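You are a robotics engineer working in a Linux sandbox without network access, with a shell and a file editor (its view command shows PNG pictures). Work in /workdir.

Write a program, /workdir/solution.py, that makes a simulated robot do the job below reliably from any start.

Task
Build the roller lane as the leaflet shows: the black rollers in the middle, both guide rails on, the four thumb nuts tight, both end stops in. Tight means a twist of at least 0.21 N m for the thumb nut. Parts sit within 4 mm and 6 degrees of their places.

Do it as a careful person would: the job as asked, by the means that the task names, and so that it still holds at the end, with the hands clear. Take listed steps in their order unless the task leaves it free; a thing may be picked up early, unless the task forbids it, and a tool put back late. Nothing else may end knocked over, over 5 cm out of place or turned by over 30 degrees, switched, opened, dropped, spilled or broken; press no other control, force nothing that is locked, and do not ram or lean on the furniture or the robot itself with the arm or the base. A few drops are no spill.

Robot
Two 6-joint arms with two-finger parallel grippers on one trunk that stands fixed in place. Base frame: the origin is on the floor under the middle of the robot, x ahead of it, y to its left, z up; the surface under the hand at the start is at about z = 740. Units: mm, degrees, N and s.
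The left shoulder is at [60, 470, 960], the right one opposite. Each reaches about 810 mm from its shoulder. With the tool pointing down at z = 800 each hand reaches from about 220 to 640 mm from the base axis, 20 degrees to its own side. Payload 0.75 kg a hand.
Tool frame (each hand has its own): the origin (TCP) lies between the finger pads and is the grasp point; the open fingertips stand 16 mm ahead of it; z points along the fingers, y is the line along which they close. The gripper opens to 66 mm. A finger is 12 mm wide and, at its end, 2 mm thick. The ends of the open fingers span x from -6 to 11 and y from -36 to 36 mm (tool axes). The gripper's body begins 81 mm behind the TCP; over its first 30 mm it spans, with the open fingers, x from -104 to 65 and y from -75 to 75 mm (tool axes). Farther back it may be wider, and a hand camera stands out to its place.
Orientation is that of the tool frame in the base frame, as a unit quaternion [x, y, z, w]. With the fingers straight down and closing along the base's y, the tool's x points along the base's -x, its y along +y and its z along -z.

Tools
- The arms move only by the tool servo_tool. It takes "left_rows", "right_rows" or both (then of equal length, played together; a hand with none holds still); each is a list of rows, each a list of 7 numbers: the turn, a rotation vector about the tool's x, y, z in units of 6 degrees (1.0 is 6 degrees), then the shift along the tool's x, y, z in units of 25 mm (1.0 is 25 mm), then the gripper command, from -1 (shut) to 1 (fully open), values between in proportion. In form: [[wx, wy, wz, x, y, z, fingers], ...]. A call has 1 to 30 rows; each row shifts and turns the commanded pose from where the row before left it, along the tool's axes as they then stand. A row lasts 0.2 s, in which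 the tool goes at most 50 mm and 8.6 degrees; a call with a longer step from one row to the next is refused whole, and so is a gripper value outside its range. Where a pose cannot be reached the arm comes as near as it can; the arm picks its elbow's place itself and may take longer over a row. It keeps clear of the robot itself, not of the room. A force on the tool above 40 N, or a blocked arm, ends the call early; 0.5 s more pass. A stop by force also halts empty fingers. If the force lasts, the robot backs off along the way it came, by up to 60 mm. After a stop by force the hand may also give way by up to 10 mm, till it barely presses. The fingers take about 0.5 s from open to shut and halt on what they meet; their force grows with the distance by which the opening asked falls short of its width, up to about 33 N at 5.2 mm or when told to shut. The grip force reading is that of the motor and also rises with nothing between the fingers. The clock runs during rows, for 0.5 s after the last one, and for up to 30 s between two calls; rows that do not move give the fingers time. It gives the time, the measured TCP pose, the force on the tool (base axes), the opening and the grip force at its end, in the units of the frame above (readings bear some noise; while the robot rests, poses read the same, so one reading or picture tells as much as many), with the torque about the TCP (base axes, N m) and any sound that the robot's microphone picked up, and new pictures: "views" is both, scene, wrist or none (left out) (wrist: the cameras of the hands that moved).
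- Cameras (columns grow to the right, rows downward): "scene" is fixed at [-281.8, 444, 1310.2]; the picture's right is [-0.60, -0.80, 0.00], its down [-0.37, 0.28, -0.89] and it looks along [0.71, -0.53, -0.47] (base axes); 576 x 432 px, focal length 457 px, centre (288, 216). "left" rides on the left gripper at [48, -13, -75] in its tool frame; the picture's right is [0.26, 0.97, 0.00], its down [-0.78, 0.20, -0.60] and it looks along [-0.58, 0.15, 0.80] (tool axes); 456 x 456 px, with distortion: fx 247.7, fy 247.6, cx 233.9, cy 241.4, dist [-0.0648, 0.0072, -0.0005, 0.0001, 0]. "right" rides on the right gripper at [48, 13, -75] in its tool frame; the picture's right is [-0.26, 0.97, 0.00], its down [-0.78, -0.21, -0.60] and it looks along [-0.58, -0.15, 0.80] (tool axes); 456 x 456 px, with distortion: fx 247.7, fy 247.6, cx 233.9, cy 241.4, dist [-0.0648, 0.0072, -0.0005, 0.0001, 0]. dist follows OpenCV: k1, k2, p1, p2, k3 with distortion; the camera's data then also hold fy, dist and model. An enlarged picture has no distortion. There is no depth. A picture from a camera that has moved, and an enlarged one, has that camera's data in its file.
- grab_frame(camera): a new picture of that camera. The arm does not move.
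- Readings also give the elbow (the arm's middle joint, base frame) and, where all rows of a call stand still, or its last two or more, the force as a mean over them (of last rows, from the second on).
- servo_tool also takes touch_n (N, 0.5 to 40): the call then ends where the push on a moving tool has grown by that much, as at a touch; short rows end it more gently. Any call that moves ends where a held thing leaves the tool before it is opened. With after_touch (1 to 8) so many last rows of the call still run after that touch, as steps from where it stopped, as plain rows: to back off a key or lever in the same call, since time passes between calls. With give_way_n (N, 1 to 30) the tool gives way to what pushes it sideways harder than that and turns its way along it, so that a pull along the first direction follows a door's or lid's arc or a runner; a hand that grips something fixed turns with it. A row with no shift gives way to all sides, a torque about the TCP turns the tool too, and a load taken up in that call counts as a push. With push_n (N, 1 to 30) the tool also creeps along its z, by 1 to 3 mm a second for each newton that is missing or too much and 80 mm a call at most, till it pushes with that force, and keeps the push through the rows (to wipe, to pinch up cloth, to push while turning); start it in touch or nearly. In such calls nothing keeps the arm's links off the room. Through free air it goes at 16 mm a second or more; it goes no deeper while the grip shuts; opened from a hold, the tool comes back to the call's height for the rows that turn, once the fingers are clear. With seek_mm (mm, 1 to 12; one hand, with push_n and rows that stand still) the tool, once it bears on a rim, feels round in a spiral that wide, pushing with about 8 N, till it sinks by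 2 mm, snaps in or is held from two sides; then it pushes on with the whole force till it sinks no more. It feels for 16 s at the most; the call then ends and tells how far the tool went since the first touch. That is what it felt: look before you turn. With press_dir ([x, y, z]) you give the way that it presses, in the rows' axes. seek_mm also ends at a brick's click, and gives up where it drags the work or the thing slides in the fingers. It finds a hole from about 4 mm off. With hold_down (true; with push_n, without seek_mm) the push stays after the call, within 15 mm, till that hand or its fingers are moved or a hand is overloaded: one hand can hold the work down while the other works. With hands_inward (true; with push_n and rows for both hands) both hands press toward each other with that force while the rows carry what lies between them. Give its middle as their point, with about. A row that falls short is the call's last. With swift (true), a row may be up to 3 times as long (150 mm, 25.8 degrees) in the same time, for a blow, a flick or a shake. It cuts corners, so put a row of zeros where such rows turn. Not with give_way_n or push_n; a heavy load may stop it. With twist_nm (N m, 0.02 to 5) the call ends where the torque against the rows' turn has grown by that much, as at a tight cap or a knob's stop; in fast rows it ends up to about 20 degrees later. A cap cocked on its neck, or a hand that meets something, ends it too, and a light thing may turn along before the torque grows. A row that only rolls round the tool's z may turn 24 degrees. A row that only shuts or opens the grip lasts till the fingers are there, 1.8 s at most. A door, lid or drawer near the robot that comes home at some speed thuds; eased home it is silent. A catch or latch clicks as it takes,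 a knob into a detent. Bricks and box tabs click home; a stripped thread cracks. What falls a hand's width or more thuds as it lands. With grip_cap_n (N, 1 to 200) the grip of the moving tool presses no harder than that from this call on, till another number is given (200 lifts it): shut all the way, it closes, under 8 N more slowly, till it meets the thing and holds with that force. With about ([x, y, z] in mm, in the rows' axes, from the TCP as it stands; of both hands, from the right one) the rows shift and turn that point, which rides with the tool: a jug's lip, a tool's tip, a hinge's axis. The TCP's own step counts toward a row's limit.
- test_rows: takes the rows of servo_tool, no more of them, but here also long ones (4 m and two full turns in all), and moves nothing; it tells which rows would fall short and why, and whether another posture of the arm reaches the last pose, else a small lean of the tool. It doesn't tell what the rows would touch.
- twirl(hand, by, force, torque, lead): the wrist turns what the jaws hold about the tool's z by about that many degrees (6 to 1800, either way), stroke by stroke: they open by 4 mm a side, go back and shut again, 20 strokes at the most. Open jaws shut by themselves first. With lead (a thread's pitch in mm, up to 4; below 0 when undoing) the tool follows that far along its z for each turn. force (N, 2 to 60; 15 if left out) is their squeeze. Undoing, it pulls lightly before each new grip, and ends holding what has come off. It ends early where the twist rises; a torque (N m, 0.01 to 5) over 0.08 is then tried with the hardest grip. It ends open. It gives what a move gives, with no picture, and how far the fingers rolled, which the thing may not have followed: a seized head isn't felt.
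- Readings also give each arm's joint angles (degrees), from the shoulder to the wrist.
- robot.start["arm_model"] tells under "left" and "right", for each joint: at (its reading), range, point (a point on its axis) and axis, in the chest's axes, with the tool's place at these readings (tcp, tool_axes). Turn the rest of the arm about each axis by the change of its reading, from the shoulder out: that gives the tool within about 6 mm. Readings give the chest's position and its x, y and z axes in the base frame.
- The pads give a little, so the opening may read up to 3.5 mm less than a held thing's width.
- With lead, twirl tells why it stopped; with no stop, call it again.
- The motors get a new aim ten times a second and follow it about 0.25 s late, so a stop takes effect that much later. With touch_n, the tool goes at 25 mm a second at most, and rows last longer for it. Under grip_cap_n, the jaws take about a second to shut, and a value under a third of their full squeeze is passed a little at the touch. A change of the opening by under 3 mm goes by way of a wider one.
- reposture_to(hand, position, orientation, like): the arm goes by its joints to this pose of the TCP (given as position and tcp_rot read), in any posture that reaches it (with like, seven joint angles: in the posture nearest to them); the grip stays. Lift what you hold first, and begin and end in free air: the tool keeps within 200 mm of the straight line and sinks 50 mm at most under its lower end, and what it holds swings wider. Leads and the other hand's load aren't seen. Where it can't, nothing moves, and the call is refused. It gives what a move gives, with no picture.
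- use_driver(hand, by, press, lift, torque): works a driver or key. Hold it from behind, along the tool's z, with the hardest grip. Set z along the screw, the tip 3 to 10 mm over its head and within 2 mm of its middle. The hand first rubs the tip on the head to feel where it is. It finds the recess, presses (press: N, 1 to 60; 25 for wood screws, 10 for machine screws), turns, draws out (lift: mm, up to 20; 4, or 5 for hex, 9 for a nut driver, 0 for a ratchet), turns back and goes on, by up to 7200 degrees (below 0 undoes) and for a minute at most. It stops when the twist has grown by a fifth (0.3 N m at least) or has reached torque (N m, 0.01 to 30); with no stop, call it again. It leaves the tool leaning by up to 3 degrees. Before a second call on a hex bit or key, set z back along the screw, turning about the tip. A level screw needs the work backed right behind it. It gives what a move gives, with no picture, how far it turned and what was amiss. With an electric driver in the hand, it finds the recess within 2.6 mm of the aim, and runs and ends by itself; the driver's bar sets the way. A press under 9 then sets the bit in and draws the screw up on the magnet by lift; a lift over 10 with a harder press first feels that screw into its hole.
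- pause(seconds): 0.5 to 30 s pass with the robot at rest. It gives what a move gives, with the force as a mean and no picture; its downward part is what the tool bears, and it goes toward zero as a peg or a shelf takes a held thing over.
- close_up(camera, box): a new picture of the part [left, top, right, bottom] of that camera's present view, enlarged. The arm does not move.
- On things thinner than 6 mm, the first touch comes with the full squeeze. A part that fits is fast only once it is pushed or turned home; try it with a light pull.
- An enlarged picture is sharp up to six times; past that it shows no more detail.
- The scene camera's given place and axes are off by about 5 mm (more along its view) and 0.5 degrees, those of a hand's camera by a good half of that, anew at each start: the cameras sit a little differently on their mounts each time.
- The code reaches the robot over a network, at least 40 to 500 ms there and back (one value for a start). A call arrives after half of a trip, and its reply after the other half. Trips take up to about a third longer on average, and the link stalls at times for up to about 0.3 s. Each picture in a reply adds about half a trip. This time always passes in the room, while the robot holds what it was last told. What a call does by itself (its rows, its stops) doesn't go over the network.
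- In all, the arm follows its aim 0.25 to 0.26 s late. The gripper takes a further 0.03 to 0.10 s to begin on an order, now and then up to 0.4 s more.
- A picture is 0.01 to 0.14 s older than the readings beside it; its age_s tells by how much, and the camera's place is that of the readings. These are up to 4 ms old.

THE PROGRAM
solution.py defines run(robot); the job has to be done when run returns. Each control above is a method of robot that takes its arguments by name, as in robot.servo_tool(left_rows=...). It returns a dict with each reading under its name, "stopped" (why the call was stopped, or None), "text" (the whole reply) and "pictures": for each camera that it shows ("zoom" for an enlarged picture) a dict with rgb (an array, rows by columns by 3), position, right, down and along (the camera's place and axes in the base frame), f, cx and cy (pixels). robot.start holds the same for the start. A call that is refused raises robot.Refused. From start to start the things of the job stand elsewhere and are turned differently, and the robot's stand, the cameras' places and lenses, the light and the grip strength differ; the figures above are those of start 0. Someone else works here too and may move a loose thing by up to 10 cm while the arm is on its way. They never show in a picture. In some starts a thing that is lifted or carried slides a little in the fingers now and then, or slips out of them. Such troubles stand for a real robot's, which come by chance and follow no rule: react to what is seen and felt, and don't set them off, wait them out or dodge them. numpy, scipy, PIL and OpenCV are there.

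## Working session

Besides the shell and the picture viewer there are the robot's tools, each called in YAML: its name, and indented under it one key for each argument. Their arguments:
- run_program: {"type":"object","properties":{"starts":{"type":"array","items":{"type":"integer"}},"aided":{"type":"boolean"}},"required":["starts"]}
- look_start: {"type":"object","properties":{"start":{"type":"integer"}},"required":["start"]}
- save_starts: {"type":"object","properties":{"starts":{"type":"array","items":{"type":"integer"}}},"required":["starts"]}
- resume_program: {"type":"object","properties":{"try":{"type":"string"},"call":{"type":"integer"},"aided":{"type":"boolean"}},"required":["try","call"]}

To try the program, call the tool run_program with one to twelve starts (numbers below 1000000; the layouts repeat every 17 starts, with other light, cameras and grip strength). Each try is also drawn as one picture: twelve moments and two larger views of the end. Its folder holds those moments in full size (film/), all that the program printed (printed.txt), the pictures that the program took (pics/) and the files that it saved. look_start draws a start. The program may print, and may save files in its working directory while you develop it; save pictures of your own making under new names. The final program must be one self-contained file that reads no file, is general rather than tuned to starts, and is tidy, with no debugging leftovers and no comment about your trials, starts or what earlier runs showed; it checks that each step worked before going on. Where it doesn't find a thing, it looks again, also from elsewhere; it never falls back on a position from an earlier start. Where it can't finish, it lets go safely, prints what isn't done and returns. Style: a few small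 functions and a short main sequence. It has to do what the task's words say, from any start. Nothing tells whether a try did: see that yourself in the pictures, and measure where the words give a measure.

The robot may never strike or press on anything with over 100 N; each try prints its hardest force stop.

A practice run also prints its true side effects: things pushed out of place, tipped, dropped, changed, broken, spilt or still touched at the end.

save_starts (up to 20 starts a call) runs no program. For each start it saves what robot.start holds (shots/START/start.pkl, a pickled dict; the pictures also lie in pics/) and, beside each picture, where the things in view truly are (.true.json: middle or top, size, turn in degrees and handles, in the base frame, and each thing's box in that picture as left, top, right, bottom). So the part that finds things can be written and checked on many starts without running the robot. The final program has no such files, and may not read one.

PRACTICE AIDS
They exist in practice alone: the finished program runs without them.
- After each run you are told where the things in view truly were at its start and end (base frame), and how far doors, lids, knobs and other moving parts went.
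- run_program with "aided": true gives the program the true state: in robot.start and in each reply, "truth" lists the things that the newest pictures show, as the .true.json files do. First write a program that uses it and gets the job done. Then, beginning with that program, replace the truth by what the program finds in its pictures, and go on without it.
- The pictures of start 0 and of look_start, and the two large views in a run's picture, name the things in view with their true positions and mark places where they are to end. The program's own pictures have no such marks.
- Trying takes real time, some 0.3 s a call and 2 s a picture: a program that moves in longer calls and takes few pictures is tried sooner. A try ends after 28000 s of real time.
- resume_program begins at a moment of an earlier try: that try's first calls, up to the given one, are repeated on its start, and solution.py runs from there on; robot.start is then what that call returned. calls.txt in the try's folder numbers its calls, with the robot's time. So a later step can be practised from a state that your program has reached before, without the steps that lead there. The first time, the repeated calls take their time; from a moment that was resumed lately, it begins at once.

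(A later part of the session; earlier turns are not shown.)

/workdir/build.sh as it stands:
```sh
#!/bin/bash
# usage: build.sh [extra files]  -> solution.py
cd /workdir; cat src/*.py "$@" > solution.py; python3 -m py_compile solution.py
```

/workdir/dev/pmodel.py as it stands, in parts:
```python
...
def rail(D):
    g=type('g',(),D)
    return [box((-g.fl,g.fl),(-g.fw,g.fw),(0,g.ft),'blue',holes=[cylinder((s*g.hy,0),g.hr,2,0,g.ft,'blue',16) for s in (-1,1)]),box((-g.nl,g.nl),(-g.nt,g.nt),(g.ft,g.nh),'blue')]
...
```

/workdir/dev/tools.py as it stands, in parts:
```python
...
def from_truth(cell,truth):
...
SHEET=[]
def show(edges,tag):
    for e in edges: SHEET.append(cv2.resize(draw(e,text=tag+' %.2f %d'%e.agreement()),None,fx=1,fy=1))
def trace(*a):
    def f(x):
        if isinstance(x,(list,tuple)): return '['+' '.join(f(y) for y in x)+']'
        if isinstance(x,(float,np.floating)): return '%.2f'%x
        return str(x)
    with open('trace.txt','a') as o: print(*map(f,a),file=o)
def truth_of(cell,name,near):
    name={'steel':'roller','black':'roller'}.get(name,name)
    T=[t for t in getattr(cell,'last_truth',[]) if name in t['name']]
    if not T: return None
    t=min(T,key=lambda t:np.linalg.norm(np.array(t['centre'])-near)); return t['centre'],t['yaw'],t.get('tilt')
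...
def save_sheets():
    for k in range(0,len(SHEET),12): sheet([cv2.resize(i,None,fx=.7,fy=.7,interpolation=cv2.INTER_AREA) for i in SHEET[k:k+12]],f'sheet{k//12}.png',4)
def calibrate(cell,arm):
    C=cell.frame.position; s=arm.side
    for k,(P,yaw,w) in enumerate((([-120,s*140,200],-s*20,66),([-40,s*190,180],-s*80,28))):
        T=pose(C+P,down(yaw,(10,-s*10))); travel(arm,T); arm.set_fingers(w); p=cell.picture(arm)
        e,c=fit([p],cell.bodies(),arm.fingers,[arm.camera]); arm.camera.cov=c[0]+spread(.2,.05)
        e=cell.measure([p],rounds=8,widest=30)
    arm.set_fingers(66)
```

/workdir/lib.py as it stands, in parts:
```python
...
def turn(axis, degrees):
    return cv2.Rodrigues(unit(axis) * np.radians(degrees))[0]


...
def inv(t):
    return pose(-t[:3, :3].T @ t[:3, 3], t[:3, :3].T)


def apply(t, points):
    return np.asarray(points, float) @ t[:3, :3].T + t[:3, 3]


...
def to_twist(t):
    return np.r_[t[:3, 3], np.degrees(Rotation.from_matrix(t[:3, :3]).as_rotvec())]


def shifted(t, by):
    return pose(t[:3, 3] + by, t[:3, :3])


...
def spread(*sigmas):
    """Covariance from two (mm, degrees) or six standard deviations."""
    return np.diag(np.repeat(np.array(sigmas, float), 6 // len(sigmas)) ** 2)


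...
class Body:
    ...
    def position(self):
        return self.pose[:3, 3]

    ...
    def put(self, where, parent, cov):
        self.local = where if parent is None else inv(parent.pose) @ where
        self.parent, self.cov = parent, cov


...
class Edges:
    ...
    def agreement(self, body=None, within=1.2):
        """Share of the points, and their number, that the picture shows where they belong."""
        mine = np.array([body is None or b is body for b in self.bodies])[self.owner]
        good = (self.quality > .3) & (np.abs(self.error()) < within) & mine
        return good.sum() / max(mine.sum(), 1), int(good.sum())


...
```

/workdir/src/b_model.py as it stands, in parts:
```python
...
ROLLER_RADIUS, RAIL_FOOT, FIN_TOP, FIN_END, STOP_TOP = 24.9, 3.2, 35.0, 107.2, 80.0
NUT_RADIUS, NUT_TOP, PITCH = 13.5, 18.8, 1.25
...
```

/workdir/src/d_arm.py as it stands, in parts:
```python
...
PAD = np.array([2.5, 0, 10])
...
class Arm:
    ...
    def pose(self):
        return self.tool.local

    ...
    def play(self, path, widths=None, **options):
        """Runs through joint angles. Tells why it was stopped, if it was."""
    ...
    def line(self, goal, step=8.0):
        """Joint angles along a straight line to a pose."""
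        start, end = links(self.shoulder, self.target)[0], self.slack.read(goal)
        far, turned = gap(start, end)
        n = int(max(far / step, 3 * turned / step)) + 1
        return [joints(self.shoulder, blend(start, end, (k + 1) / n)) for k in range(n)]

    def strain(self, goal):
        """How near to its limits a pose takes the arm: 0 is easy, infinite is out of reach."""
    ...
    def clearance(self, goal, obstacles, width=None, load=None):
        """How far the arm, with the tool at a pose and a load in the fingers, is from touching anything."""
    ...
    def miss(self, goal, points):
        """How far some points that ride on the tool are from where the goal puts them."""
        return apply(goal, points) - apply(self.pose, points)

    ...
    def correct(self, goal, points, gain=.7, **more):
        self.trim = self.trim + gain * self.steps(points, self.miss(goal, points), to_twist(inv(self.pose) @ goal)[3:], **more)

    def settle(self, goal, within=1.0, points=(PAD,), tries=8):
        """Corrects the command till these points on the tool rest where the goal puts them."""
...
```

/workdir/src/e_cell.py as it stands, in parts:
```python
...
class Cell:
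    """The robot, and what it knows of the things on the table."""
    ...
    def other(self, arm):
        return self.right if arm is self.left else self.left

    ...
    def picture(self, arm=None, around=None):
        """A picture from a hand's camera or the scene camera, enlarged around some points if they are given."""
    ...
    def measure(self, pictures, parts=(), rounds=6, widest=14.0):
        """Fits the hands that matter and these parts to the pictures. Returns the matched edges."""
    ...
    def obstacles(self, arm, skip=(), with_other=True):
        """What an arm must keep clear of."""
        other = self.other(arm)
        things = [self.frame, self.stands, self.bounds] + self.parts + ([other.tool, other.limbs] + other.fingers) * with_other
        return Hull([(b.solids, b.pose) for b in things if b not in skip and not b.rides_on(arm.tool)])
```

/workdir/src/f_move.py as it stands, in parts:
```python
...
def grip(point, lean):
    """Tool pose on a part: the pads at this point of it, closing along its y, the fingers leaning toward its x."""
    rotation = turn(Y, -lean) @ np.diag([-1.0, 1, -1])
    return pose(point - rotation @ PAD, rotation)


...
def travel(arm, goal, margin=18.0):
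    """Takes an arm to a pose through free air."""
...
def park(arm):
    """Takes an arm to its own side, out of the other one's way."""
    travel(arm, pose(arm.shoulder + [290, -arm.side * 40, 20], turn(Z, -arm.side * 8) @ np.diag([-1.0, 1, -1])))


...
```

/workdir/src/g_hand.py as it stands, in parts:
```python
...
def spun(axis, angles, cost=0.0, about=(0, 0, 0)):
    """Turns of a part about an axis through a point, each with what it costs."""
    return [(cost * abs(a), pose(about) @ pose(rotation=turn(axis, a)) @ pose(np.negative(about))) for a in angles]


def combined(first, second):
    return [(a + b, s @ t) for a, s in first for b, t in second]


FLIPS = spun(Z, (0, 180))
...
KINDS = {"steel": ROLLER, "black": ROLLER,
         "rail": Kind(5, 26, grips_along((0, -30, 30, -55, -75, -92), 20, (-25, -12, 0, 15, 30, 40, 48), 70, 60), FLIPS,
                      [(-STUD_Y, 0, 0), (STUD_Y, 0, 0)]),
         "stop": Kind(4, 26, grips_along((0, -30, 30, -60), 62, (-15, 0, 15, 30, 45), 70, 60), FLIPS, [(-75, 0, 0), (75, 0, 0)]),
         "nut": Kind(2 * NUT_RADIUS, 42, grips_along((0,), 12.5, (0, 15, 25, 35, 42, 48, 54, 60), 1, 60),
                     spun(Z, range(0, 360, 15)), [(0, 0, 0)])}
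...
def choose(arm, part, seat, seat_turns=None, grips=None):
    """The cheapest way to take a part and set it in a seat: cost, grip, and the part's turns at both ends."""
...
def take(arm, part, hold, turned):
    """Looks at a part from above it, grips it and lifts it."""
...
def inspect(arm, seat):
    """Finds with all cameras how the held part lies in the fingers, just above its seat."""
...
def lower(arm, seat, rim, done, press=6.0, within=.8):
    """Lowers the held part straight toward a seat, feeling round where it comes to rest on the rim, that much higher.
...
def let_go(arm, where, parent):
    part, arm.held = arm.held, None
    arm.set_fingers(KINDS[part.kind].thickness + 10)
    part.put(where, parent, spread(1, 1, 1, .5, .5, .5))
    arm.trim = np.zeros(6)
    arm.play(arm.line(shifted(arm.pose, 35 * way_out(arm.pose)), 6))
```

```bash
cd /workdir && grep -v travel runs/014_start1/trace.txt | cut -c1-170; for s in 0 8 13; do grep -E "PLAN|in hand|END|est|STOP|SOUND|stalls [1-9]" runs/014_start$s/trace.txt | cut -c1-170; done
```

```text
PLAN right 9.61 [-92.   0.  20.] lean 40.00 tilt 21.00 time 0.67
gripped rail [-0.26  0.37  0.72  0.07  0.1  -0.04] 5.20
in hand [-0.59  0.39  0.05 -0.43  0.04  0.25] sd [0.23 0.26 0.44 0.26 0.17 0.08] [[1.00 104] [0.72 122] [0.78 173]]
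est [682.4  -52.7  849.23] [0.44 0.64 0.37] [[676.00 -53.00 847.00] -90.00 20]
   down 31.5 h 37.3 lag 1.5 stalls 0 [ 0.31 -0.67  0.53 -0.67] [ 3.8  0.6 -2.7]
   down 29.0 h 32.4 lag 3.0 stalls 0 [ 0.36 -1.25 -0.05 -1.25] [4.5 1.1 2. ]
   down 26.5 h 29.0 lag 3.4 stalls 0 [ 0.62 -0.56  0.06 -0.56] [3.8 1.4 1.3]
   down 24.0 h 24.9 lag 2.5 stalls 0 [-0.75 -0.94  0.19 -0.94] [-8.5 -1.5 -0.8]
   down 24.0 h 25.2 lag 0.9 stalls 0 [-0.75  0.33 -0.8   0.33] [ 3.9  1.2 -1.4]
   down 24.0 h 21.6 lag 1.2 stalls 0 [0.61 0.8  0.69 0.8 ] [ 7.1  3.2 -0.6]
   down 21.5 h 17.8 lag 1.2 stalls 0 [0.71 0.68 0.81 0.69] [7.2 1.6 0.3]
   down 19.0 h 17.5 lag 1.2 stalls 0 [-0.07  0.78  0.32  0.79] [6.5 1.4 0. ]
   down 16.5 h 14.6 lag 1.2 stalls 0 [0.28 0.94 0.18 0.95] [ 6.8  1.2 -0.7]
   down 14.0 h 14.2 lag 1.2 stalls 0 [0.01 0.83 0.33 0.84] [-2.2 -2.1  0.4]
   down 11.5 h 12.5 lag 1.2 stalls 0 [-0.12  0.88  0.21  0.89] [5.7 0.9 1. ]
   down 9.0 h 12.0 lag 1.2 stalls 0 [0.07 0.9  0.37 0.91] [5.3 0.2 0.2]
   down 6.5 h 11.2 lag 1.2 stalls 0 [-0.4   0.42  0.18  0.43] [-11.7  -3.7   0.7]
   down 4.0 h 9.9 lag 1.2 stalls 0 [-0.25  0.7   0.77  0.7 ] [-6.4 -3.3  0.9]
   down 2.7 h 9.9 lag 1.2 stalls 1 [-0.25  0.55  1.    0.55] [-7.  -3.9  0. ]
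   down 2.6 h 5.9 lag 1.2 stalls 0 [-0.07 -1.08  0.61 -1.08] [-17.9  -6.5  -1.5]
   down 0.1 h 7.1 lag 1.2 stalls 0 [-0.77 -1.72  0.72 -1.72] [-17.1  -6.1   0.3]
   down -0.1 h 7.3 lag 1.2 stalls 1 [-0.86 -1.73  0.64 -1.73] [-15.   -4.9   0.2]
   down 0.1 h 7.3 lag 1.2 stalls 2 [-0.65 -1.21  0.94 -1.2 ] [ 0.6 -0.6  1.2]
   down 0.0 h 5.9 lag 1.2 stalls 0 [-0.59 -1.11 -0.42 -1.11] [ 3.2 -0.1  0.9]
   down -1.3 h 6.0 lag 1.2 stalls 1 [-0.61 -1.32 -0.17 -1.32] [6.1 0.9 0.6]
   down -1.2 h 6.3 lag 1.2 stalls 2 [-0.75 -0.95  0.6  -0.94] [-0.7 -1.   0. ]
   down -0.9 h 4.5 lag 1.2 stalls 0 [-0.33 -0.9  -0.78 -0.9 ] [ 2.1 -1.1  2.6]
in hand [-0.32  0.46  0.11  0.94 -0.12  0.19] sd [0.48 0.25 0.39 0.23 0.15 0.08] [[1.00 84] [0.64 104] [0.93 201]]
est [685.99 -49.02 822.51] [ 0.77 -0.05  0.03] [[680.00 -49.00 821.00] -90.00 20]
END 4.46 [685. -50. 818.] [[684.00 -50.00 818.00] -90.00 0]
PLAN left 0.63 [-30.   0.  20.] lean 40.00 tilt 0.00 time 1.41
gripped rail [-0.65  0.31  0.61 -0.34  0.15 -0.03] 5.50
in hand [ 0.18  0.11  0.44  0.02 -0.21 -0.01] sd [0.24 0.22 0.24 0.14 0.07 0.06] [[0.98 94] [1.00 120] [0.95 160]]
est [503.91 -49.54 856.37] [-0.19  0.03  0.  ] [[504.00 -50.00 856.00] -90.00 0]
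   down 31.5 h 28.7 lag -0.5 stalls 0 [ 0.84 -0.58  0.8  -0.58] [-4.3  4.2  0.4]
   down 29.0 h 24.7 lag -2.8 stalls 0 [ 1.69 -0.73  2.09 -0.73] [-8.7  7.4 -0.7]
   down 29.0 h 25.2 lag -4.3 stalls 0 [-0.42  0.22  0.28  0.22] [-2.5  2.2 -0.2]
   down 26.5 h 20.4 lag -3.9 stalls 0 [ 0.73 -0.09 -0.38 -0.1 ] [-4.8  3.3  0.5]
   down 24.0 h 19.8 lag -3.9 stalls 0 [-0.86  0.16 -0.41  0.16] [ 0.6 -1.6  1.6]
   down 21.5 h 19.0 lag -3.9 stalls 0 [-0.06  0.48 -0.67  0.48] [ 2.4 -2.   0.7]
   down 19.0 h 16.1 lag -3.9 stalls 0 [ 0.75 -0.13  0.16 -0.13] [ 2.9 -2.9  1. ]
   down 16.5 h 12.0 lag -3.9 stalls 0 [ 0.7  -0.95  0.54 -0.95] [-7.4  5.5  1.5]
   down 14.0 h 11.7 lag -3.9 stalls 0 [ 0.26 -0.04 -0.33 -0.04] [-0.6  0.4  1.3]
   down 11.5 h 10.4 lag -3.9 stalls 0 [-0.32  0.1  -1.06  0.1 ] [ 1.4 -0.6  1.4]
   down 9.0 h 5.4 lag -3.9 stalls 0 [ 0.86 -0.69 -0.09 -0.69] [-5.4  4.   1.4]
   down 6.5 h 5.1 lag -3.9 stalls 0 [-0.05 -0.06 -1.04 -0.06] [-1.7  2.4  0.9]
   down 4.0 h 3.7 lag -3.9 stalls 0 [-0.32  0.34 -1.59  0.33] [ 2.2 -1.7  0.7]
   down 1.6 h 1.4 lag -3.9 stalls 0 [-0.21 -0.07 -1.47 -0.07] [ 2.1 -1.1  1.7]
   down -0.7 h 0.7 lag -3.9 stalls 0 [-0.39  0.09 -1.12  0.08] [-1.9  1.8  3.1]
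in hand [-0.21 -0.35  0.1  -0.1   0.35 -0.14] sd [0.25 0.23 0.27 0.15 0.09 0.08] [[0.98 88] [0.98 131] [0.88 126]]
est [505.33 -50.01 818.62] [ 0.11 -0.06  0.08] [[506.00 -50.00 818.00] -90.00 0]
END 0.69 [505. -50. 818.] [[505.00 -50.00 818.00] -90.00 0]
PLAN right 1.61 [-55.   0.  20.] lean 40.00 tilt 0.00 time 2.45
in hand [-1.58 -0.03  0.15  0.13 -0.19 -0.01] sd [0.31 0.27 0.31 0.14 0.12 0.1 ] [[0.98 58] [0.93 148] [0.90 188]]
est [586.46 -51.68 853.24] [ 0.62  0.13 -0.4 ] [[586.00 -52.00 853.00] -90.00 1]
   down -1.2 h 0.6 lag -3.5 stalls 1 [-0.93 -0.26 -0.46 -0.26] [-5.6 -3.3  3.3]
in hand [-0.05  0.05 -0.01  0.03  0.1   0.03] sd [0.28 0.24 0.3  0.12 0.12 0.09] [[1.00 100] [0.96 145] [0.99 197]]
est [585.62 -49.8  818.39] [-0.1  -0.04 -0.06] [[586.00 -50.00 818.00] -90.00 0]
END 0.61 [585. -50. 818.] [[585.00 -50.00 818.00] -90.00 0]
PLAN right 0.00 [ 0.  0. 20.] lean 0.00 tilt 0.00 time 0.48
in hand [-0.01  0.04 -0.22  0.48 -0.13 -0.  ] sd [0.45 0.23 0.38 0.37 0.14 0.14] [[0.84 58] [0.98 130] [1.00 110]]
est [405.74 -49.43 856.28] [0.69 0.24 0.01] [[406.00 -50.00 856.00] -90.00 0]
in hand [-0.23  0.11 -0.37  0.36 -0.04  0.04] sd [0.32 0.21 0.28 0.23 0.09 0.07] [[0.97 90] [0.84 149] [0.96 233]]
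est [405.87 -48.73 818.22] [ 0.11 -0.09  0.2 ] [[406.00 -49.00 818.00] -90.00 0]
END 0.55 [405. -50. 818.] [[406.00 -49.00 818.00] -90.00 0]
PLAN right 6.13 [-92.   0.  20.] lean 40.00 tilt 12.00 time 2.03
in hand [-1.68  0.11 -0.13  0.09  0.12  0.11] sd [0.23 0.27 0.43 0.49 0.17 0.09] [[0.95 109] [0.81 136] [0.01 1]]
est [635.84  -4.29 850.15] [ 1.03  0.88 -0.15] [[632.00 -5.00 850.00] -90.00 11]
in hand [-1.32  0.1   0.83 -0.37 -0.3   0.01] sd [0.55 0.3  0.51 0.78 0.21 0.1 ] [[0.99 90] [0.60 104] [0.04 3]]
est [636.2   -0.85 822.07] [-0.32 -0.51 -0.13] [[632.00 -1.00 820.00] -90.00 12]
END 3.45 [635.   0. 818.] [[634.00 -1.00 818.00] -90.00 0]
PLAN left 0.17 [ 0.  0. 20.] lean 15.00 tilt 0.00 time 0.38
in hand [ 0.46 -0.01  0.59 -0.   -0.48 -0.  ] sd [0.58 0.21 0.31 0.1  0.16 0.1 ] [[1.00 144] [0.98 122] [0.01 1]]
est [456.67   2.49 853.59] [-0.74 -0.12  0.28] [[457.00 2.00 853.00] 90.00 1]
in hand [-0.19  0.1   0.06  0.19  0.5   0.  ] sd [0.6  0.21 0.29 0.09 0.16 0.09] [[1.00 145] [0.99 113] [0.04 7]]
est [456.12  -0.43 818.6 ] [ 0.23  0.2  -0.04] [[456.00 -1.00 818.00] 90.00 0]
END 0.63 [455.   0. 818.] [[456.00 -1.00 818.00] 90.00 0]
PLAN left 9.61 [-92.   0.  20.] lean 40.00 tilt 21.00 time 0.67
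in hand [ 0.56 -0.84  0.43 -0.43 -0.01 -0.46] sd [0.23 0.28 0.39 0.43 0.14 0.09] [[0.97 105] [0.86 142] [0.91 82]]
est [681.36  50.   850.29] [-1.13  0.26 -0.39] [[675.00 50.00 848.00] -90.00 20]
   down 4.2 h 8.3 lag -1.3 stalls 1 [0.28 1.11 0.67 1.11] [-11.5   5.4   2.2]
in hand [ 1.67 -0.57  1.78  0.11 -0.76 -0.26] sd [0.3  0.32 0.48 0.8  0.2  0.12] [[0.83 76] [0.50 80] [0.80 57]]
est [684.15  47.11 824.66] [-0.33 -0.94 -0.23] [[679.00 49.00 821.00] -90.00 21]
END 5.05 [685.  50. 818.] [[686.00 49.00 818.00] -90.00 0]
```

```bash
cd /workdir && cat > src/h_nut.py <<'E'


# ---------------------------------------------------------------- turning a nut

def on_stud(seat, hold, height, angle):
    return shifted(seat, height * Z) @ pose(rotation=turn(Z, angle)) @ hold


def arc(arm, seat, hold, obstacles, step=5):
    """The first angle and the length of the best stroke round a stud with this grip."""
    costs = []
    for angle in range(0, 360, step):
        low, high = (on_stud(seat, hold, height, angle) for height in (-1, 22))
        cost = max(arm.strain(low), arm.strain(high))
        costs.append(cost if cost < 1.2 and arm.clearance(low, obstacles, KINDS["nut"].opening) > 2 else np.inf)
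    for count in range(130 // step, 3, -1):
        sums = sum(np.roll(costs, k) for k in range(count + 1))
        if sums.min() < np.inf:
            return step * int(sums.argmin()), step * count
    return 0, 0


def stroke(arm, seat, hold, height, first, length):
    """Grips the nut, turns it clockwise by orbiting round the stud, lets go and swings back."""
    angles = np.linspace(first, first - length, int(length / 7.5) + 2)
    path = [arm.angles(on_stud(seat, hold, height - 1 - PITCH * (first - a) / 360, a)) for a in angles]
    arm.play(path[:1] * 3 + path[1:], 0)
    gripped, twist = arm.opening, arm.torque[2]
    off = arm.miss(on_stud(seat, hold, height, first - length), [PAD])[0]; yaw=to_twist(on_stud(seat, hold, height, first - length)@inv(arm.pose))[5]
    start = on_stud(seat, hold, height - PITCH * length / 360, first)
    arm.play(path[-1:] * 3 + path[-2:0:-1] + [arm.angles(start)], KINDS["nut"].opening)
    trace("   stroke h %.1f op %.1f twist %.2f lag %.1f" % (height, gripped, twist, yaw), off, arm.miss(start, [PAD])[0])
    arm.correct(start, [PAD], .5, shoulder_cost=2.5)
    arm.settle(start, 2.2, tries=3)
    return gripped, twist
E
cat > dev/x_nut.py <<'E'
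def do_rail(cell,side):
    F=cell.frame.pose
    seat=F@pose([side*90,0,60],turn(Z,90))
    turns=combined(FLIPS,spun(X,(0,5,-5,9,-9,12,-12,15,-15,18,-18,21,-21),.25,(0,0,1.6)))
    plans=[(choose(a,p,shifted(seat,10*Z),turns),a,p) for p in cell.parts if p.kind=='rail' and p.parent is None for a in cell.arms]
    (c,hold,first,last),arm,rail=min(plans,key=lambda p:p[0][0]); tilt=np.degrees(np.arccos(last[2,2]))
    take(arm,rail,hold,first); Q=seat@last
    travel(arm,shifted(Q,42*Z)@inv(rail.local))
    inspect(arm,Q)
    T=shifted(Q,34*Z)@inv(rail.local); arm.play(arm.line(T)); arm.settle(T,1.5,apply(rail.local,KINDS['rail'].points))
    h=lower(arm,Q,21,1+12*np.sin(np.radians(tilt)))
    let_go(arm,seat,cell.frame); park(cell.other(arm)); park(arm)
def run(robot):
    cell=Cell(robot); from_truth(cell,robot.start['truth']); C=cell.frame.position; F=cell.frame.pose
    try:
        park(cell.right); calibrate(cell,cell.left); park(cell.left); calibrate(cell,cell.right); park(cell.right)
        do_rail(cell,1); do_rail(cell,-1); SHEET.clear(); trace('RAILS DONE',cell.n)
        arm=cell.right
        for side in (-1,1):
            seat=F@pose([side*90,-150,60+RAIL_FOOT]); obs=cell.obstacles(arm,with_other=False)
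            arcs=[(arc(arm,seat,hold,obs),c,hold) for c,hold in KINDS['nut'].grips]; trace('ARCS',[a[0] for a in arcs])
            (first,length),_,hold=max(arcs,key=lambda a:a[0][1]-15*a[1])
            plans=[(choose(arm,p,shifted(seat,10*Z),spun(Z,[first]),[(0,hold)]),p) for p in cell.parts if p.kind=='nut' and p.parent is None]
            (c,hold,t0,last),nut=min(plans,key=lambda p:p[0][0]); trace('PLAN',c,'lean',np.degrees(np.arcsin(hold[0,2])),first,length)
            take(arm,nut,hold,t0); Q=seat@last
            travel(arm,shifted(Q,36*Z)@inv(nut.local))
            inspect(arm,Q); trace('est',nut.position+[0,0,9],to_twist(inv(Q)@nut.pose)[3:],truth_of(cell,'nut',nut.position))
            T=shifted(Q,28*Z)@inv(nut.local); arm.play(arm.line(T)); arm.settle(T,1.5,apply(nut.local,KINDS['nut'].points))
            h=lower(arm,Q,17,10,within=.7)
            cell.picture(); trace('ON STUD',h,truth_of(cell,'nut',nut.position))
            arm.held=None; nut.put(shifted(seat,h*Z),cell.frame,spread(.3,.3,3,.3,.3,.1)); arm.trim=arm.trim*0
            pts=apply(seat,[[x,y,z] for x in (-20,20) for y in(-20,20) for z in (-5,40)]); extra=0; rolled=0
            while extra<3 and rolled<6000:
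                n=int(np.ceil(360/length)) if rolled else 1
                for k in range(n):
                    stroke(arm,seat,hold,h,first,length); h=max(h-PITCH*length/360,0); rolled+=length
                nut.put(shifted(seat,h*Z),cell.frame,spread(.3,.3,2.5,.3,.3,.1))
                e=cell.measure([cell.picture(arm),cell.picture(cell.left,pts)],[nut]); h2=nut.position[2]-seat[2,3]
                if rolled<700 or h2<1.2: show(e,'turn')
                trace('TURNED',rolled,'h pred',h,'seen',h2,[x.agreement(nut) for x in e],truth_of(cell,'nut',nut.position)); h=max(h2,0)
                extra+=h2<.7
            arm.play(arm.line(shifted(arm.pose,35*Z),6)); park(cell.left); park(arm)
    except Trouble as e: import traceback; trace('TROUBLE',traceback.format_exc())
    finally: save_sheets()
E
./build.sh dev/tools.py dev/x_nut.py; rm -f /tmp/fake/trace.txt; time python3 dev/fake.py 1 2>&1 | tail -30 | cut -c1-200; grep -E -A6 "TROUBLE" /tmp/fake/trace.txt; grep -E "PLAN|ARCS" /tmp/fake/trace.txt
```

```text
calls 227
ARCS [[25 130] [105 130] [155 130] [155 115] [145 95] [140 85] [135 75] [130 65]]
PLAN 0.00 lean 0.00 25 130
ARCS [[0 0] [0 0] [0 0] [65 80] [70 85] [20 35] [10 25] [5 20]]
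PLAN 1.03 lean 42.00 70 85
real	0m57.182s
user	1m13.733s
sys	0m0.417s
```

run_program:
  starts: [1,8]
  aided: true

```text
start 1: the program ran to its end; ended at 1400 s after 496 calls; force stops 3, the hardest at 46 N; side effects: none; picture: runs/015_start1/film.png
truly, at the start (base frame, mm): short steel roller middle [428.0, 285.0, 771.0], turned -180.0 degrees; short rubber roller middle [584.0, 285.0, 771.0], turned -180.0 degrees; short rubber roller middle [662.0, 285.0, 771.0], turned -180.0 degrees; short steel roller middle [506.0, 285.0, 771.0], turned -180.0 degrees; guide rail middle [383.0, -40.0, 758.0], turned -93.0 degrees; guide rail middle [453.0, -74.0, 758.0], turned -87.0 degrees; end stop middle [602.0, -390.0, 786.0], turned 0.0 degrees; end stop middle [658.0, -390.0, 786.0], turned 0.0 degrees; thumb nut middle [384.0, -428.0, 749.0], turned 161.0 degrees; thumb nut middle [401.0, -523.0, 749.0], turned -93.0 degrees; thumb nut middle [373.0, -269.0, 749.0], turned -75.0 degrees; thumb nut middle [454.0, -281.0, 749.0], turned -3.0 degrees
truly, at the end (base frame, mm): short steel roller middle [428.0, 285.0, 771.0], turned -180.0 degrees; short rubber roller middle [584.0, 285.0, 771.0], turned -180.0 degrees; short rubber roller middle [662.0, 285.0, 771.0], turned -180.0 degrees; short steel roller middle [506.0, 285.0, 771.0], turned -180.0 degrees; guide rail middle [684.0, -50.0, 818.0], turned -90.0 degrees; guide rail middle [504.0, -51.0, 818.0], turned -90.0 degrees; end stop middle [602.0, -390.0, 786.0], turned 0.0 degrees; end stop middle [658.0, -390.0, 786.0], turned 0.0 degrees; thumb nut middle [505.0, -200.0, 813.0], turned -88.0 degrees; thumb nut middle [401.0, -523.0, 749.0], turned -93.0 degrees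; thumb nut middle [373.0, -269.0, 749.0], turned -75.0 degrees; thumb nut middle [685.0, -200.0, 813.0], turned -107.0 degrees

start 8: the program ran to its end; ended at 1314 s after 456 calls; force stops 1, the hardest at 40 N; side effects: none; picture: runs/015_start8/film.png
truly, at the start (base frame, mm): short steel roller middle [378.0, 335.0, 771.0], turned 180.0 degrees; short rubber roller middle [534.0, 335.0, 771.0], turned 180.0 degrees; short rubber roller middle [612.0, 335.0, 771.0], turned 180.0 degrees; short steel roller middle [456.0, 335.0, 771.0], turned 180.0 degrees; guide rail middle [324.0, -85.0, 758.0], turned 95.0 degrees; guide rail middle [387.0, -27.0, 758.0], turned -90.0 degrees; end stop middle [552.0, -340.0, 786.0], turned 0.0 degrees; end stop middle [608.0, -340.0, 786.0], turned 0.0 degrees; thumb nut middle [461.0, -490.0, 749.0], turned 139.0 degrees; thumb nut middle [415.0, -322.0, 755.0], turned 114.0 degrees; thumb nut middle [489.0, -427.0, 749.0], turned 82.0 degrees; thumb nut middle [514.0, -203.0, 749.0], turned 3.0 degrees
truly, at the end (base frame, mm): short steel roller middle [378.0, 335.0, 771.0], turned 180.0 degrees; short rubber roller middle [534.0, 335.0, 771.0], turned 180.0 degrees; short rubber roller middle [612.0, 335.0, 771.0], turned 180.0 degrees; short steel roller middle [456.0, 335.0, 771.0], turned 180.0 degrees; guide rail middle [455.0, 1.0, 818.0], turned 90.0 degrees; guide rail middle [634.0, -1.0, 818.0], turned -90.0 degrees; end stop middle [552.0, -340.0, 786.0], turned 0.0 degrees; end stop middle [608.0, -340.0, 786.0], turned 0.0 degrees; thumb nut middle [601.0, -156.0, 757.0], turned -23.0 degrees; thumb nut middle [635.0, -150.0, 813.0], turned -145.0 degrees; thumb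 nut middle [489.0, -427.0, 749.0], turned 82.0 degrees; thumb nut middle [514.0, -203.0, 749.0], turned 3.0 degrees
```

```bash
cd /workdir && sed -n '/RAILS DONE/,$p' runs/015_start1/trace.txt | grep -v travel | cut -c1-150 | awk '!/stroke/ || (++n%4==1)' | head -110
```

```text
RAILS DONE 117
ARCS [[30 130] [105 130] [110 130] [140 130] [140 95] [135 85] [135 75] [130 65]]
PLAN 0.00 lean 0.00 30 130
gripped nut [-0.08 -0.35 -0.1   0.03 -0.02 -0.08] 26.50
in hand [ 0.46 -0.12  0.36 -0.37 -1.23  0.02] sd [0.24 0.27 0.24 0.8  0.6  0.96] [[0.90 55] [0.77 33] [0.75 24]]
est [ 503.01 -197.94  847.18] [-0.2  -1.21  0.2 ] [[503.00 -198.00 847.00] -45.00 0]
   down 25.5 h 25.7 lag -1.2 stalls 0 [ 0.03 -0.19] [-3.3 -2.2  2.3]
   down 23.0 h 22.5 lag 0.2 stalls 0 [-0.38 -0.28] [-3.  -1.2  2.6]
   down 20.5 h 22.3 lag -0.5 stalls 0 [-1.46 -0.89] [1.1 0.7 3.4]
   down 18.0 h 19.7 lag 1.0 stalls 0 [-1.27 -0.49] [3.3 2.1 3. ]
   down 18.0 h 18.5 lag 1.7 stalls 0 [-0.73  0.22] [2.6 1.9 1.3]
   down 18.0 h 18.0 lag 1.7 stalls 0 [ 0.6  -0.44] [-1.5 -0.1  1.5]
   down 15.5 h 16.4 lag 1.7 stalls 0 [ 0.79 -0.12] [1.3 1.5 2.1]
   down 13.0 h 13.9 lag 1.7 stalls 0 [-0.58  0.15] [1.4 1.1 2.3]
   down 10.5 h 11.5 lag 1.7 stalls 0 [-0.88 -0.14] [ 1.2 -0.1  3. ]
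   down 8.0 h 9.4 lag 1.7 stalls 0 [-0.43  0.15] [4.1 1.2 2.2]
ON STUD 9.35 [[505.00 -200.00 821.00] -45.00 0]
   stroke h 9.4 op 26.5 twist 0.01 lag -0.3 [0.19 0.24 1.95] [1.89 0.38 1.46]
TURNED 130 h pred 8.90 seen 8.60 [[0.73 66] [0.65 20]] [[505.00 -200.00 821.00] -175.00 0]
TURNED 520 h pred 7.25 seen 6.94 [[0.78 68] [0.39 17]] [[505.00 -200.00 819.00] 155.00 0]
   stroke h 6.9 op 26.5 twist 0.03 lag -0.6 [0.1  1.7  0.39] [-0.12  0.66 -0.05]
TURNED 910 h pred 5.59 seen 5.54 [[0.80 68] [0.38 15]] [[505.00 -200.00 818.00] 125.00 0]
   stroke h 5.1 op 26.8 twist 0.03 lag -0.4 [-0.02  1.05  0.25] [-1.18  0.54  0.33]
TURNED 1300 h pred 4.18 seen 4.22 [[0.82 70] [0.48 21]] [[505.00 -200.00 816.00] 96.00 0]
   stroke h 3.3 op 26.0 twist 0.06 lag -0.4 [-0.26  0.34  0.32] [-0.79 -0.87  0.21]
TURNED 1690 h pred 2.87 seen 2.96 [[0.69 61] [0.79 34]] [[505.00 -200.00 815.00] 66.00 0]
TURNED 2080 h pred 1.60 seen 1.44 [[0.78 66] [0.67 29]] [[505.00 -200.00 814.00] 37.00 0]
   stroke h 1.4 op 26.6 twist 0.47 lag -2.2 [-0.06  0.65  0.15] [-0.18  0.95  0.32]
TURNED 2470 h pred 0.09 seen 1.30 [[0.71 61] [0.98 40]] [[505.00 -200.00 813.00] -76.00 0]
   stroke h 0.8 op 15.1 twist 0.38 lag -1.0 [ 2.29 18.5   1.27] [-1.09  0.78 -0.01]
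TURNED 2860 h pred 0 seen 1.24 [[0.75 66] [0.81 21]] [[505.00 -200.00 813.00] -77.00 0]
   STOP 209 servo_tool stopped in row 21 (right hand): the force on the tool passed its limit at 45 N (the readings are from after the stop); the comm
   stroke h 0.3 op 17.0 twist 0.53 lag -1.1 [ 1.77 17.65  0.17] [-0.49 -0.67  0.15]
TURNED 3250 h pred 0 seen 1.19 [[0.74 64] [0.60 24]] [[505.00 -200.00 813.00] -80.00 0]
   STOP 220 servo_tool stopped in row 21 (right hand): the force on the tool passed its limit at 46 N (the readings are from after the stop); the comm
TURNED 3640 h pred 0 seen 1.23 [[0.71 61] [0.60 25]] [[505.00 -200.00 813.00] -81.00 0]
   stroke h 1.2 op 18.0 twist 0.41 lag -1.4 [ 1.79 17.05  1.26] [-0.44  0.84 -0.34]
TURNED 4030 h pred 0 seen 1.27 [[0.73 66] [0.62 21]] [[505.00 -200.00 813.00] -82.00 0]
   stroke h 0.8 op 19.1 twist 0.49 lag -1.6 [ 1.5  16.03  2.04] [-0.93  0.26  0.05]
TURNED 4420 h pred 0 seen 1.23 [[0.76 66] [0.62 20]] [[505.00 -200.00 813.00] -84.00 0]
   stroke h 0.3 op 6.3 twist 0.37 lag -0.8 [ 2.58 21.13  2.08] [-1.19  0.17 -0.41]
TURNED 4810 h pred 0 seen 1.20 [[0.76 67] [0.60 26]] [[505.00 -200.00 813.00] -85.00 0]
TURNED 5200 h pred 0 seen 1.24 [[0.82 75] [0.61 22]] [[505.00 -200.00 813.00] -86.00 0]
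   stroke h 1.2 op 19.2 twist 0.41 lag -1.2 [ 2.09 16.36  2.33] [-0.1   1.01  0.27]
TURNED 5590 h pred 0 seen 1.21 [[0.81 72] [0.59 24]] [[505.00 -200.00 813.00] -87.00 0]
   STOP 268 servo_tool stopped in row 21 (right hand): the force on the tool passed its limit at 40 N (the readings are from after the stop); the comm
   stroke h 0.8 op 0.0 twist 0.01 lag -5.5 [ 0.14 23.11  1.18] [ 0.23 -1.17 -1.7 ]
   STOP 270 servo_tool stopped in row 21 (right hand): the held thing left the tool; the commanded pose is now the measured one
TURNED 5980 h pred 0 seen 1.22 [[0.84 72] [0.54 21]] [[505.00 -200.00 813.00] -88.00 0]
   stroke h 0.3 op 6.3 twist 0.28 lag -0.5 [ 2.91 20.88  0.94] [-1.15 -0.18  0.36]
TURNED 6370 h pred 0 seen 1.22 [[0.81 71] [0.58 25]] [[505.00 -200.00 813.00] -88.00 0]
ARCS [[0 0] [0 0] [0 0] [60 70] [65 80] [55 70] [10 25] [5 20]]
PLAN 0.70 lean 42.00 65 80
gripped nut [-0.09 -0.9  -1.06  0.16 -0.38 -0.4 ] 27.00
in hand [-0.99 -0.09  0.28 -0.7   0.81  0.05] sd [0.27 0.28 0.22 0.94 0.62 0.99] [[0.56 23] [0.53 17] [0.30 7]]
est [ 687.51 -201.87  848.12] [-0.78  0.53  0.04] [[687.00 -202.00 848.00] -55.00 2]
   down 25.5 h 23.1 lag -1.2 stalls 0 [0.36 0.12] [-19.   -3.6   0.1]
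   down 23.0 h 23.2 lag -2.4 stalls 0 [-0.13  0.39] [-5.4 -1.2  1.8]
   down 20.5 h 19.1 lag -0.9 stalls 0 [0.13 0.54] [-5.7 -1.3  1.8]
   down 18.0 h 18.9 lag -1.4 stalls 0 [-0.92 -0.84] [-6.6 -1.7  2.1]
   down 18.0 h 17.7 lag 0.1 stalls 0 [-0.84 -0.48] [-6.6 -1.2  1.6]
   down 15.5 h 17.2 lag 0.1 stalls 0 [-0.97 -0.53] [-20.8  -5.3   1.4]
   down 13.0 h 17.0 lag 0.1 stalls 0 [-0.93 -0.52] [-2.3 -1.7  4.3]
   down 10.9 h 16.7 lag 0.1 stalls 1 [-0.59 -0.3 ] [5.5 1.  4.9]
   down 10.5 h 8.8 lag 0.1 stalls 0 [0.18 0.28] [9.5 2.9 2.4]
ON STUD 8.77 [[685.00 -200.00 821.00] -55.00 0]
TURNED 80 h pred 8.49 seen 8.71 [[0.67 41] [0.62 25]] [[685.00 -200.00 821.00] -136.00 0]
   stroke h 8.2 op 26.6 twist 0.16 lag -0.1 [-0.7   0.66 -0.17] [-0.58  0.76  0.6 ]
TURNED 480 h pred 7.32 seen 7.42 [[0.66 40] [0.67 31]] [[685.00 -200.00 819.00] -178.00 0]
   stroke h 7.1 op 26.6 twist 0.16 lag -0.2 [-0.25  0.64  0.09] [-0.44  0.57  0.06]
TURNED 880 h pred 6.03 seen 6.01 [[0.68 41] [0.51 24]] [[685.00 -200.00 818.00] 138.00 0]
   stroke h 6.0 op 26.3 twist 0.11 lag -0.3 [0.24 0.3  0.36] [-0.5   0.31  0.58]
   stroke h 4.9 op 26.2 twist 0.17 lag -0.5 [-1.3   0.8   0.17] [-0.16  0.1   0.19]
TURNED 1280 h pred 4.62 seen 4.47 [[0.84 51] [0.82 36]] [[685.00 -200.00 816.00] 94.00 0]
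   stroke h 3.6 op 26.7 twist 0.12 lag -0.1 [-1.06  0.82  1.09] [-0.14 -0.01 -0.23]
TURNED 1680 h pred 3.09 seen 2.94 [[0.87 54] [0.69 31]] [[685.00 -200.00 815.00] 46.00 0]
   stroke h 2.4 op 26.9 twist 0.12 lag -0.6 [-0.46  0.53 -0.26] [-0.8   1.56  0.38]
TURNED 2080 h pred 1.55 seen 1.45 [[0.90 56] [0.55 22]] [[685.00 -200.00 814.00] 0.00 0]
   stroke h 1.2 op 26.2 twist 0.41 lag -1.5 [-2.05  0.95 -0.6 ] [-0.46 -0.19 -0.61]
TURNED 2480 h pred 0.06 seen 1.26 [[0.82 50] [0.73 32]] [[685.00 -200.00 813.00] -92.00 0]
   stroke h 1.3 op 26.9 twist 0.28 lag -1.1 [ 0.99 -0.02  0.79] [-0.1   0.63 -0.19]
   stroke h 0.1 op 26.3 twist 0.32 lag -1.5 [-1.84  0.83 -1.11] [-0.12 -0.17 -0.72]
TURNED 2880 h pred 0 seen 1.30 [[0.87 53] [0.81 34]] [[685.00 -200.00 813.00] -94.00 0]
   stroke h 0.5 op 26.8 twist 0.30 lag -2.1 [ 0.26  0.47 -0.67] [1.29 0.5  0.26]
TURNED 3280 h pred 0 seen 1.38 [[0.80 49] [0.81 34]] [[685.00 -200.00 813.00] -96.00 0]
   stroke h 0.8 op 26.8 twist 0.39 lag -2.1 [-0.89  0.49 -0.03] [ 0.33 -0.52  0.47]
TURNED 3680 h pred 0 seen 1.39 [[0.87 53] [0.81 34]] [[685.00 -200.00 813.00] -98.00 0]
   stroke h 1.1 op 26.7 twist 0.36 lag -1.8 [ 1.85 -0.14  2.02] [ 0.16  0.34 -0.03]
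TURNED 4080 h pred 0 seen 1.27 [[0.87 52] [0.79 33]] [[685.00 -200.00 813.00] -100.00 0]
   stroke h 1.3 op 26.8 twist 0.45 lag -1.6 [0.05 0.33 0.66] [ 0.34  0.18 -1.34]
   stroke h 0.2 op 26.6 twist 0.38 lag -2.1 [-0.76  0.4   0.05] [ 0.28  0.14 -0.65]
TURNED 4480 h pred 0 seen 1.31 [[0.87 54] [0.83 34]] [[685.00 -200.00 813.00] -102.00 0]
   stroke h 0.5 op 27.0 twist 0.56 lag -2.4 [ 0.53  0.26 -0.33] [ 0.47 -0.27  0.08]
TURNED 4880 h pred 0 seen 1.29 [[0.85 52] [0.80 32]] [[685.00 -200.00 813.00] -103.00 0]
   stroke h 0.7 op 26.6 twist 0.51 lag -2.5 [0.65 0.15 0.82] [0.08 0.42 0.84]
TURNED 5280 h pred 0 seen 1.47 [[0.84 51] [0.82 36]] [[685.00 -200.00 813.00] -105.00 0]
   stroke h 1.2 op 27.0 twist 0.52 lag -2.4 [-0.58  0.5   1.07] [-0.92 -0.49  0.45]
TURNED 5680 h pred 0.08 seen 1.52 [[0.84 51] [0.81 35]] [[685.00 -200.00 813.00] -106.00 0]
   stroke h 1.5 op 26.9 twist 0.58 lag -2.3 [0.33 0.48 0.39] [ 0.05  0.71 -0.15]
   stroke h 0.4 op 26.5 twist 0.53 lag -2.3 [-0.29  0.59  0.06] [-0.63 -1.12 -0.27]
TURNED 6080 h pred 0.13 seen 1.32 [[0.87 54] [0.86 32]] [[685.00 -200.00 813.00] -107.00 0]
```

```bash
cd /workdir; sed -n '/RAILS DONE/,$p' runs/015_start8/trace.txt | grep -v travel | cut -c1-150 | awk '!/stroke/ || (++n%6==1)' | awk '!/TURNED/ || (++m<4)' | head -64 | grep -v stroke
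```

```text
RAILS DONE 110
ARCS [[30 130] [105 130] [170 130] [170 120] [160 105] [155 95] [145 75] [145 70]]
PLAN 0.00 lean 0.00 30 130
gripped nut [ 0.54  1.17 -3.33 -0.65  0.56  0.05] 26.70
in hand [ 0.72 -0.15  0.35 -0.82 -0.57 -0.01] sd [0.27 0.27 0.29 0.8  0.7  0.97] [[0.84 51] [0.61 27] [0.00 0]]
est [ 455.26 -149.86  849.07] [-1.01 -0.65  0.21] [[455.00 -150.00 849.00] -60.00 0]
   down 25.5 h 26.3 lag 0.1 stalls 0 [-0.65  0.06] [2.6 2.1 2.5]
   down 23.0 h 23.5 lag 0.8 stalls 0 [-1.41 -0.03] [-0.9 -0.6  1.3]
   down 20.5 h 22.0 lag 0.5 stalls 0 [-0.02  1.16] [-3.4 -4.1  3.3]
   down 18.0 h 21.9 lag 1.5 stalls 0 [-0.12  1.05] [-3.9 -4.5  4.7]
   down 18.0 h 21.9 lag 3.0 stalls 0 [-0.22  0.95] [-6.2 -7.6  5.9]
   down 18.0 h 21.9 lag 3.9 stalls 0 [-0.36  0.74] [-6.  -5.7  5.7]
   down 18.0 h 21.8 lag 3.9 stalls 0 [-0.17  0.65] [-2.2 -5.5  6.2]
   down 15.5 h 21.5 lag 3.8 stalls 0 [-1.31 -1.02] [ 2.2 -0.5 11.3]
   down 15.5 h 21.3 lag 5.3 stalls 0 [-1.65 -1.39] [ 4.4  1.5 11.5]
   down 15.5 h 21.3 lag 5.8 stalls 0 [-1.35 -1.28] [ 8.1  5.9 11.4]
   down 13.0 h 21.3 lag 5.8 stalls 0 [-1.14 -1.33] [ 4.2  3.4 11.6]
   down 10.5 h 21.4 lag 7.3 stalls 0 [-1.09 -1.33] [ 1.3  0.7 13.8]
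   down 8.0 h 21.4 lag 8.8 stalls 0 [-1.09 -1.22] [ 5.3  4.6 16.8]
   down 5.5 h 21.3 lag 10.3 stalls 1 [-1.14 -1.18] [ 2.   2.  15.8]
   down 3.5 h 21.4 lag 11.8 stalls 2 [-0.19 -0.86] [-1.7 -1.8 15.4]
   down 2.1 h 21.1 lag 13.3 stalls 3 [-0.14 -0.96] [-4.3 -3.3 15.3]
   down 0.3 h 20.4 lag 14.8 stalls 0 [-0.54 -1.01] [-0.8 -0.2 17.5]
   down -2.0 h 20.4 lag 16.3 stalls 1 [-0.54 -1.01] [ 0.   0.7 20.4]
   down -3.5 h 19.2 lag 17.8 stalls 0 [-0.48 -1.03] [-3.9 -1.5 17.9]
   down -6.0 h 18.8 lag 19.3 stalls 1 [-0.63 -1.17] [ 6.5  6.8 22.3]
   down -8.1 h 17.8 lag 20.8 stalls 0 [-0.79 -0.96] [ 7.3  5.8 22.8]
   down -9.0 h 17.7 lag 20.8 stalls 1 [-0.74 -0.95] [-1.7 -0.4 19.7]
   down -9.2 h 16.2 lag 20.8 stalls 0 [0.3  0.12] [ 4.3  3.8 22.1]
   down -10.6 h 16.2 lag 20.8 stalls 1 [ 0.16 -0.04] [ 3.   3.3 23.6]
   down -10.7 h 15.8 lag 20.8 stalls 2 [ 0.   -0.08] [-6.2 -3.5 19.9]
   down -11.0 h 14.6 lag 20.8 stalls 0 [1.01 0.34] [ 1.2  1.  21.8]
   down -12.3 h 14.5 lag 20.8 stalls 1 [0.85 0.33] [-1.   0.5 23.3]
   down -12.4 h 13.9 lag 20.8 stalls 2 [0.81 0.23] [-2.  -1.3 22.1]
   down -12.9 h 13.6 lag 20.8 stalls 3 [0.71 0.23] [ 1.9  2.2 22.7]
   down -13.2 h 13.0 lag 20.8 stalls 4 [0.24 0.24] [-8.8 -6.1 22.3]
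   down -13.8 h 12.9 lag 20.8 stalls 5 [-0.31  0.08] [ 1.9  3.4 25.8]
   down -13.9 h 12.7 lag 20.8 stalls 6 [-1.16 -0.07] [ 7.1  7.7 24.5]
   down -14.1 h 12.7 lag 20.8 stalls 7 [-1.31 -0.08] [ 1.2  0.9 24.7]
   down -14.1 h 12.7 lag 20.8 stalls 8 [-1.56 -0.07] [ 0.   1.3 23.3]
   down -14.1 h 12.8 lag 20.8 stalls 9 [-1.61 -0.22] [-2.2 -1.9 19.6]
ON STUD 12.76 [[457.00 -150.00 834.00] -59.00 5]
TURNED 130 h pred 12.31 seen 12.31 [[0.00 0] [0.00 0]] [[514.00 -203.00 749.00] 3.00 0]
TURNED 520 h pred 10.95 seen 10.95 [[0.00 0] [0.00 0]] [[514.00 -203.00 749.00] 3.00 0]
TURNED 910 h pred 9.60 seen 9.60 [[0.00 0] [0.00 0]] [[514.00 -203.00 749.00] 3.00 0]
ARCS [[0 0] [0 0] [65 70] [80 95] [85 100] [20 35] [15 30] [10 25]]
PLAN 1.01 lean 42.00 85 100
gripped nut [-0.11  0.11  0.39 -0.87  0.69  0.46] 27.00
in hand [-1.63  0.16  0.59 -0.7  -0.54 -0.01] sd [0.3  0.3  0.22 0.61 0.61 0.99] [[0.84 32] [0.81 22] [0.00 0]]
est [ 619.53 -144.83  847.37] [-0.33 -0.22 -0.72] [[620.00 -145.00 847.00] -96.00 1]
   down 25.5 h 26.3 lag -1.4 stalls 0 [ 0.18 -0.49] [-4.2 -1.2  1.9]
   down 23.0 h 25.0 lag 0.1 stalls 0 [ 0.3  -0.29] [-5.8 -1.2  1.1]
   down 20.5 h 22.7 lag 1.6 stalls 0 [0.76 0.15] [-6.4 -2.6  2. ]
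   down 18.0 h 22.3 lag 2.2 stalls 0 [0.48 0.27] [3.3 2.2 1.9]
   down 15.5 h 20.7 lag 3.7 stalls 0 [0.38 0.52] [3.5 0.9 2.1]
   down 13.0 h 17.4 lag 5.2 stalls 0 [0.95 0.95] [5.1 1.9 2.2]
   down 10.5 h 15.5 lag 5.2 stalls 0 [0.64 0.2 ] [7.5 3.8 3.6]
   down 8.0 h 14.0 lag 5.2 stalls 0 [0.84 0.08] [-13.3  -4.6   2.4]
```

```bash
cd /workdir && ls runs/015_start8 runs/015_start8/film; sed -n '/RAILS DONE/,$p' runs/015_start8/trace.txt | head -9
```

```text
runs/015_start8:
calls.txt
film
film.png
pics
printed.txt
sheet0.png
sheet1.png
solution.py
trace.txt

runs/015_start8/film:
00_0s.png
01_42s.png
02_92s.png
03_147s.png
04_214s.png
05_346s.png
06_461s.png
07_724s.png
08_810s.png
09_951s.png
10_1179s.png
11_1314s.png
RAILS DONE 110
ARCS [[30 130] [105 130] [170 130] [170 120] [160 105] [155 95] [145 75] [145 70]]
PLAN 0.00 lean 0.00 30 130
travel right 2 26 0.00
gripped nut [ 0.54  1.17 -3.33 -0.65  0.56  0.05] 26.70
travel right 3 33 0.00
travel left 2 29 0.00
in hand [ 0.72 -0.15  0.35 -0.82 -0.57 -0.01] sd [0.27 0.27 0.29 0.8  0.7  0.97] [[0.84 51] [0.61 27] [0.00 0]]
est [ 455.26 -149.86  849.07] [-1.01 -0.65  0.21] [[455.00 -150.00 849.00] -60.00 0]
```

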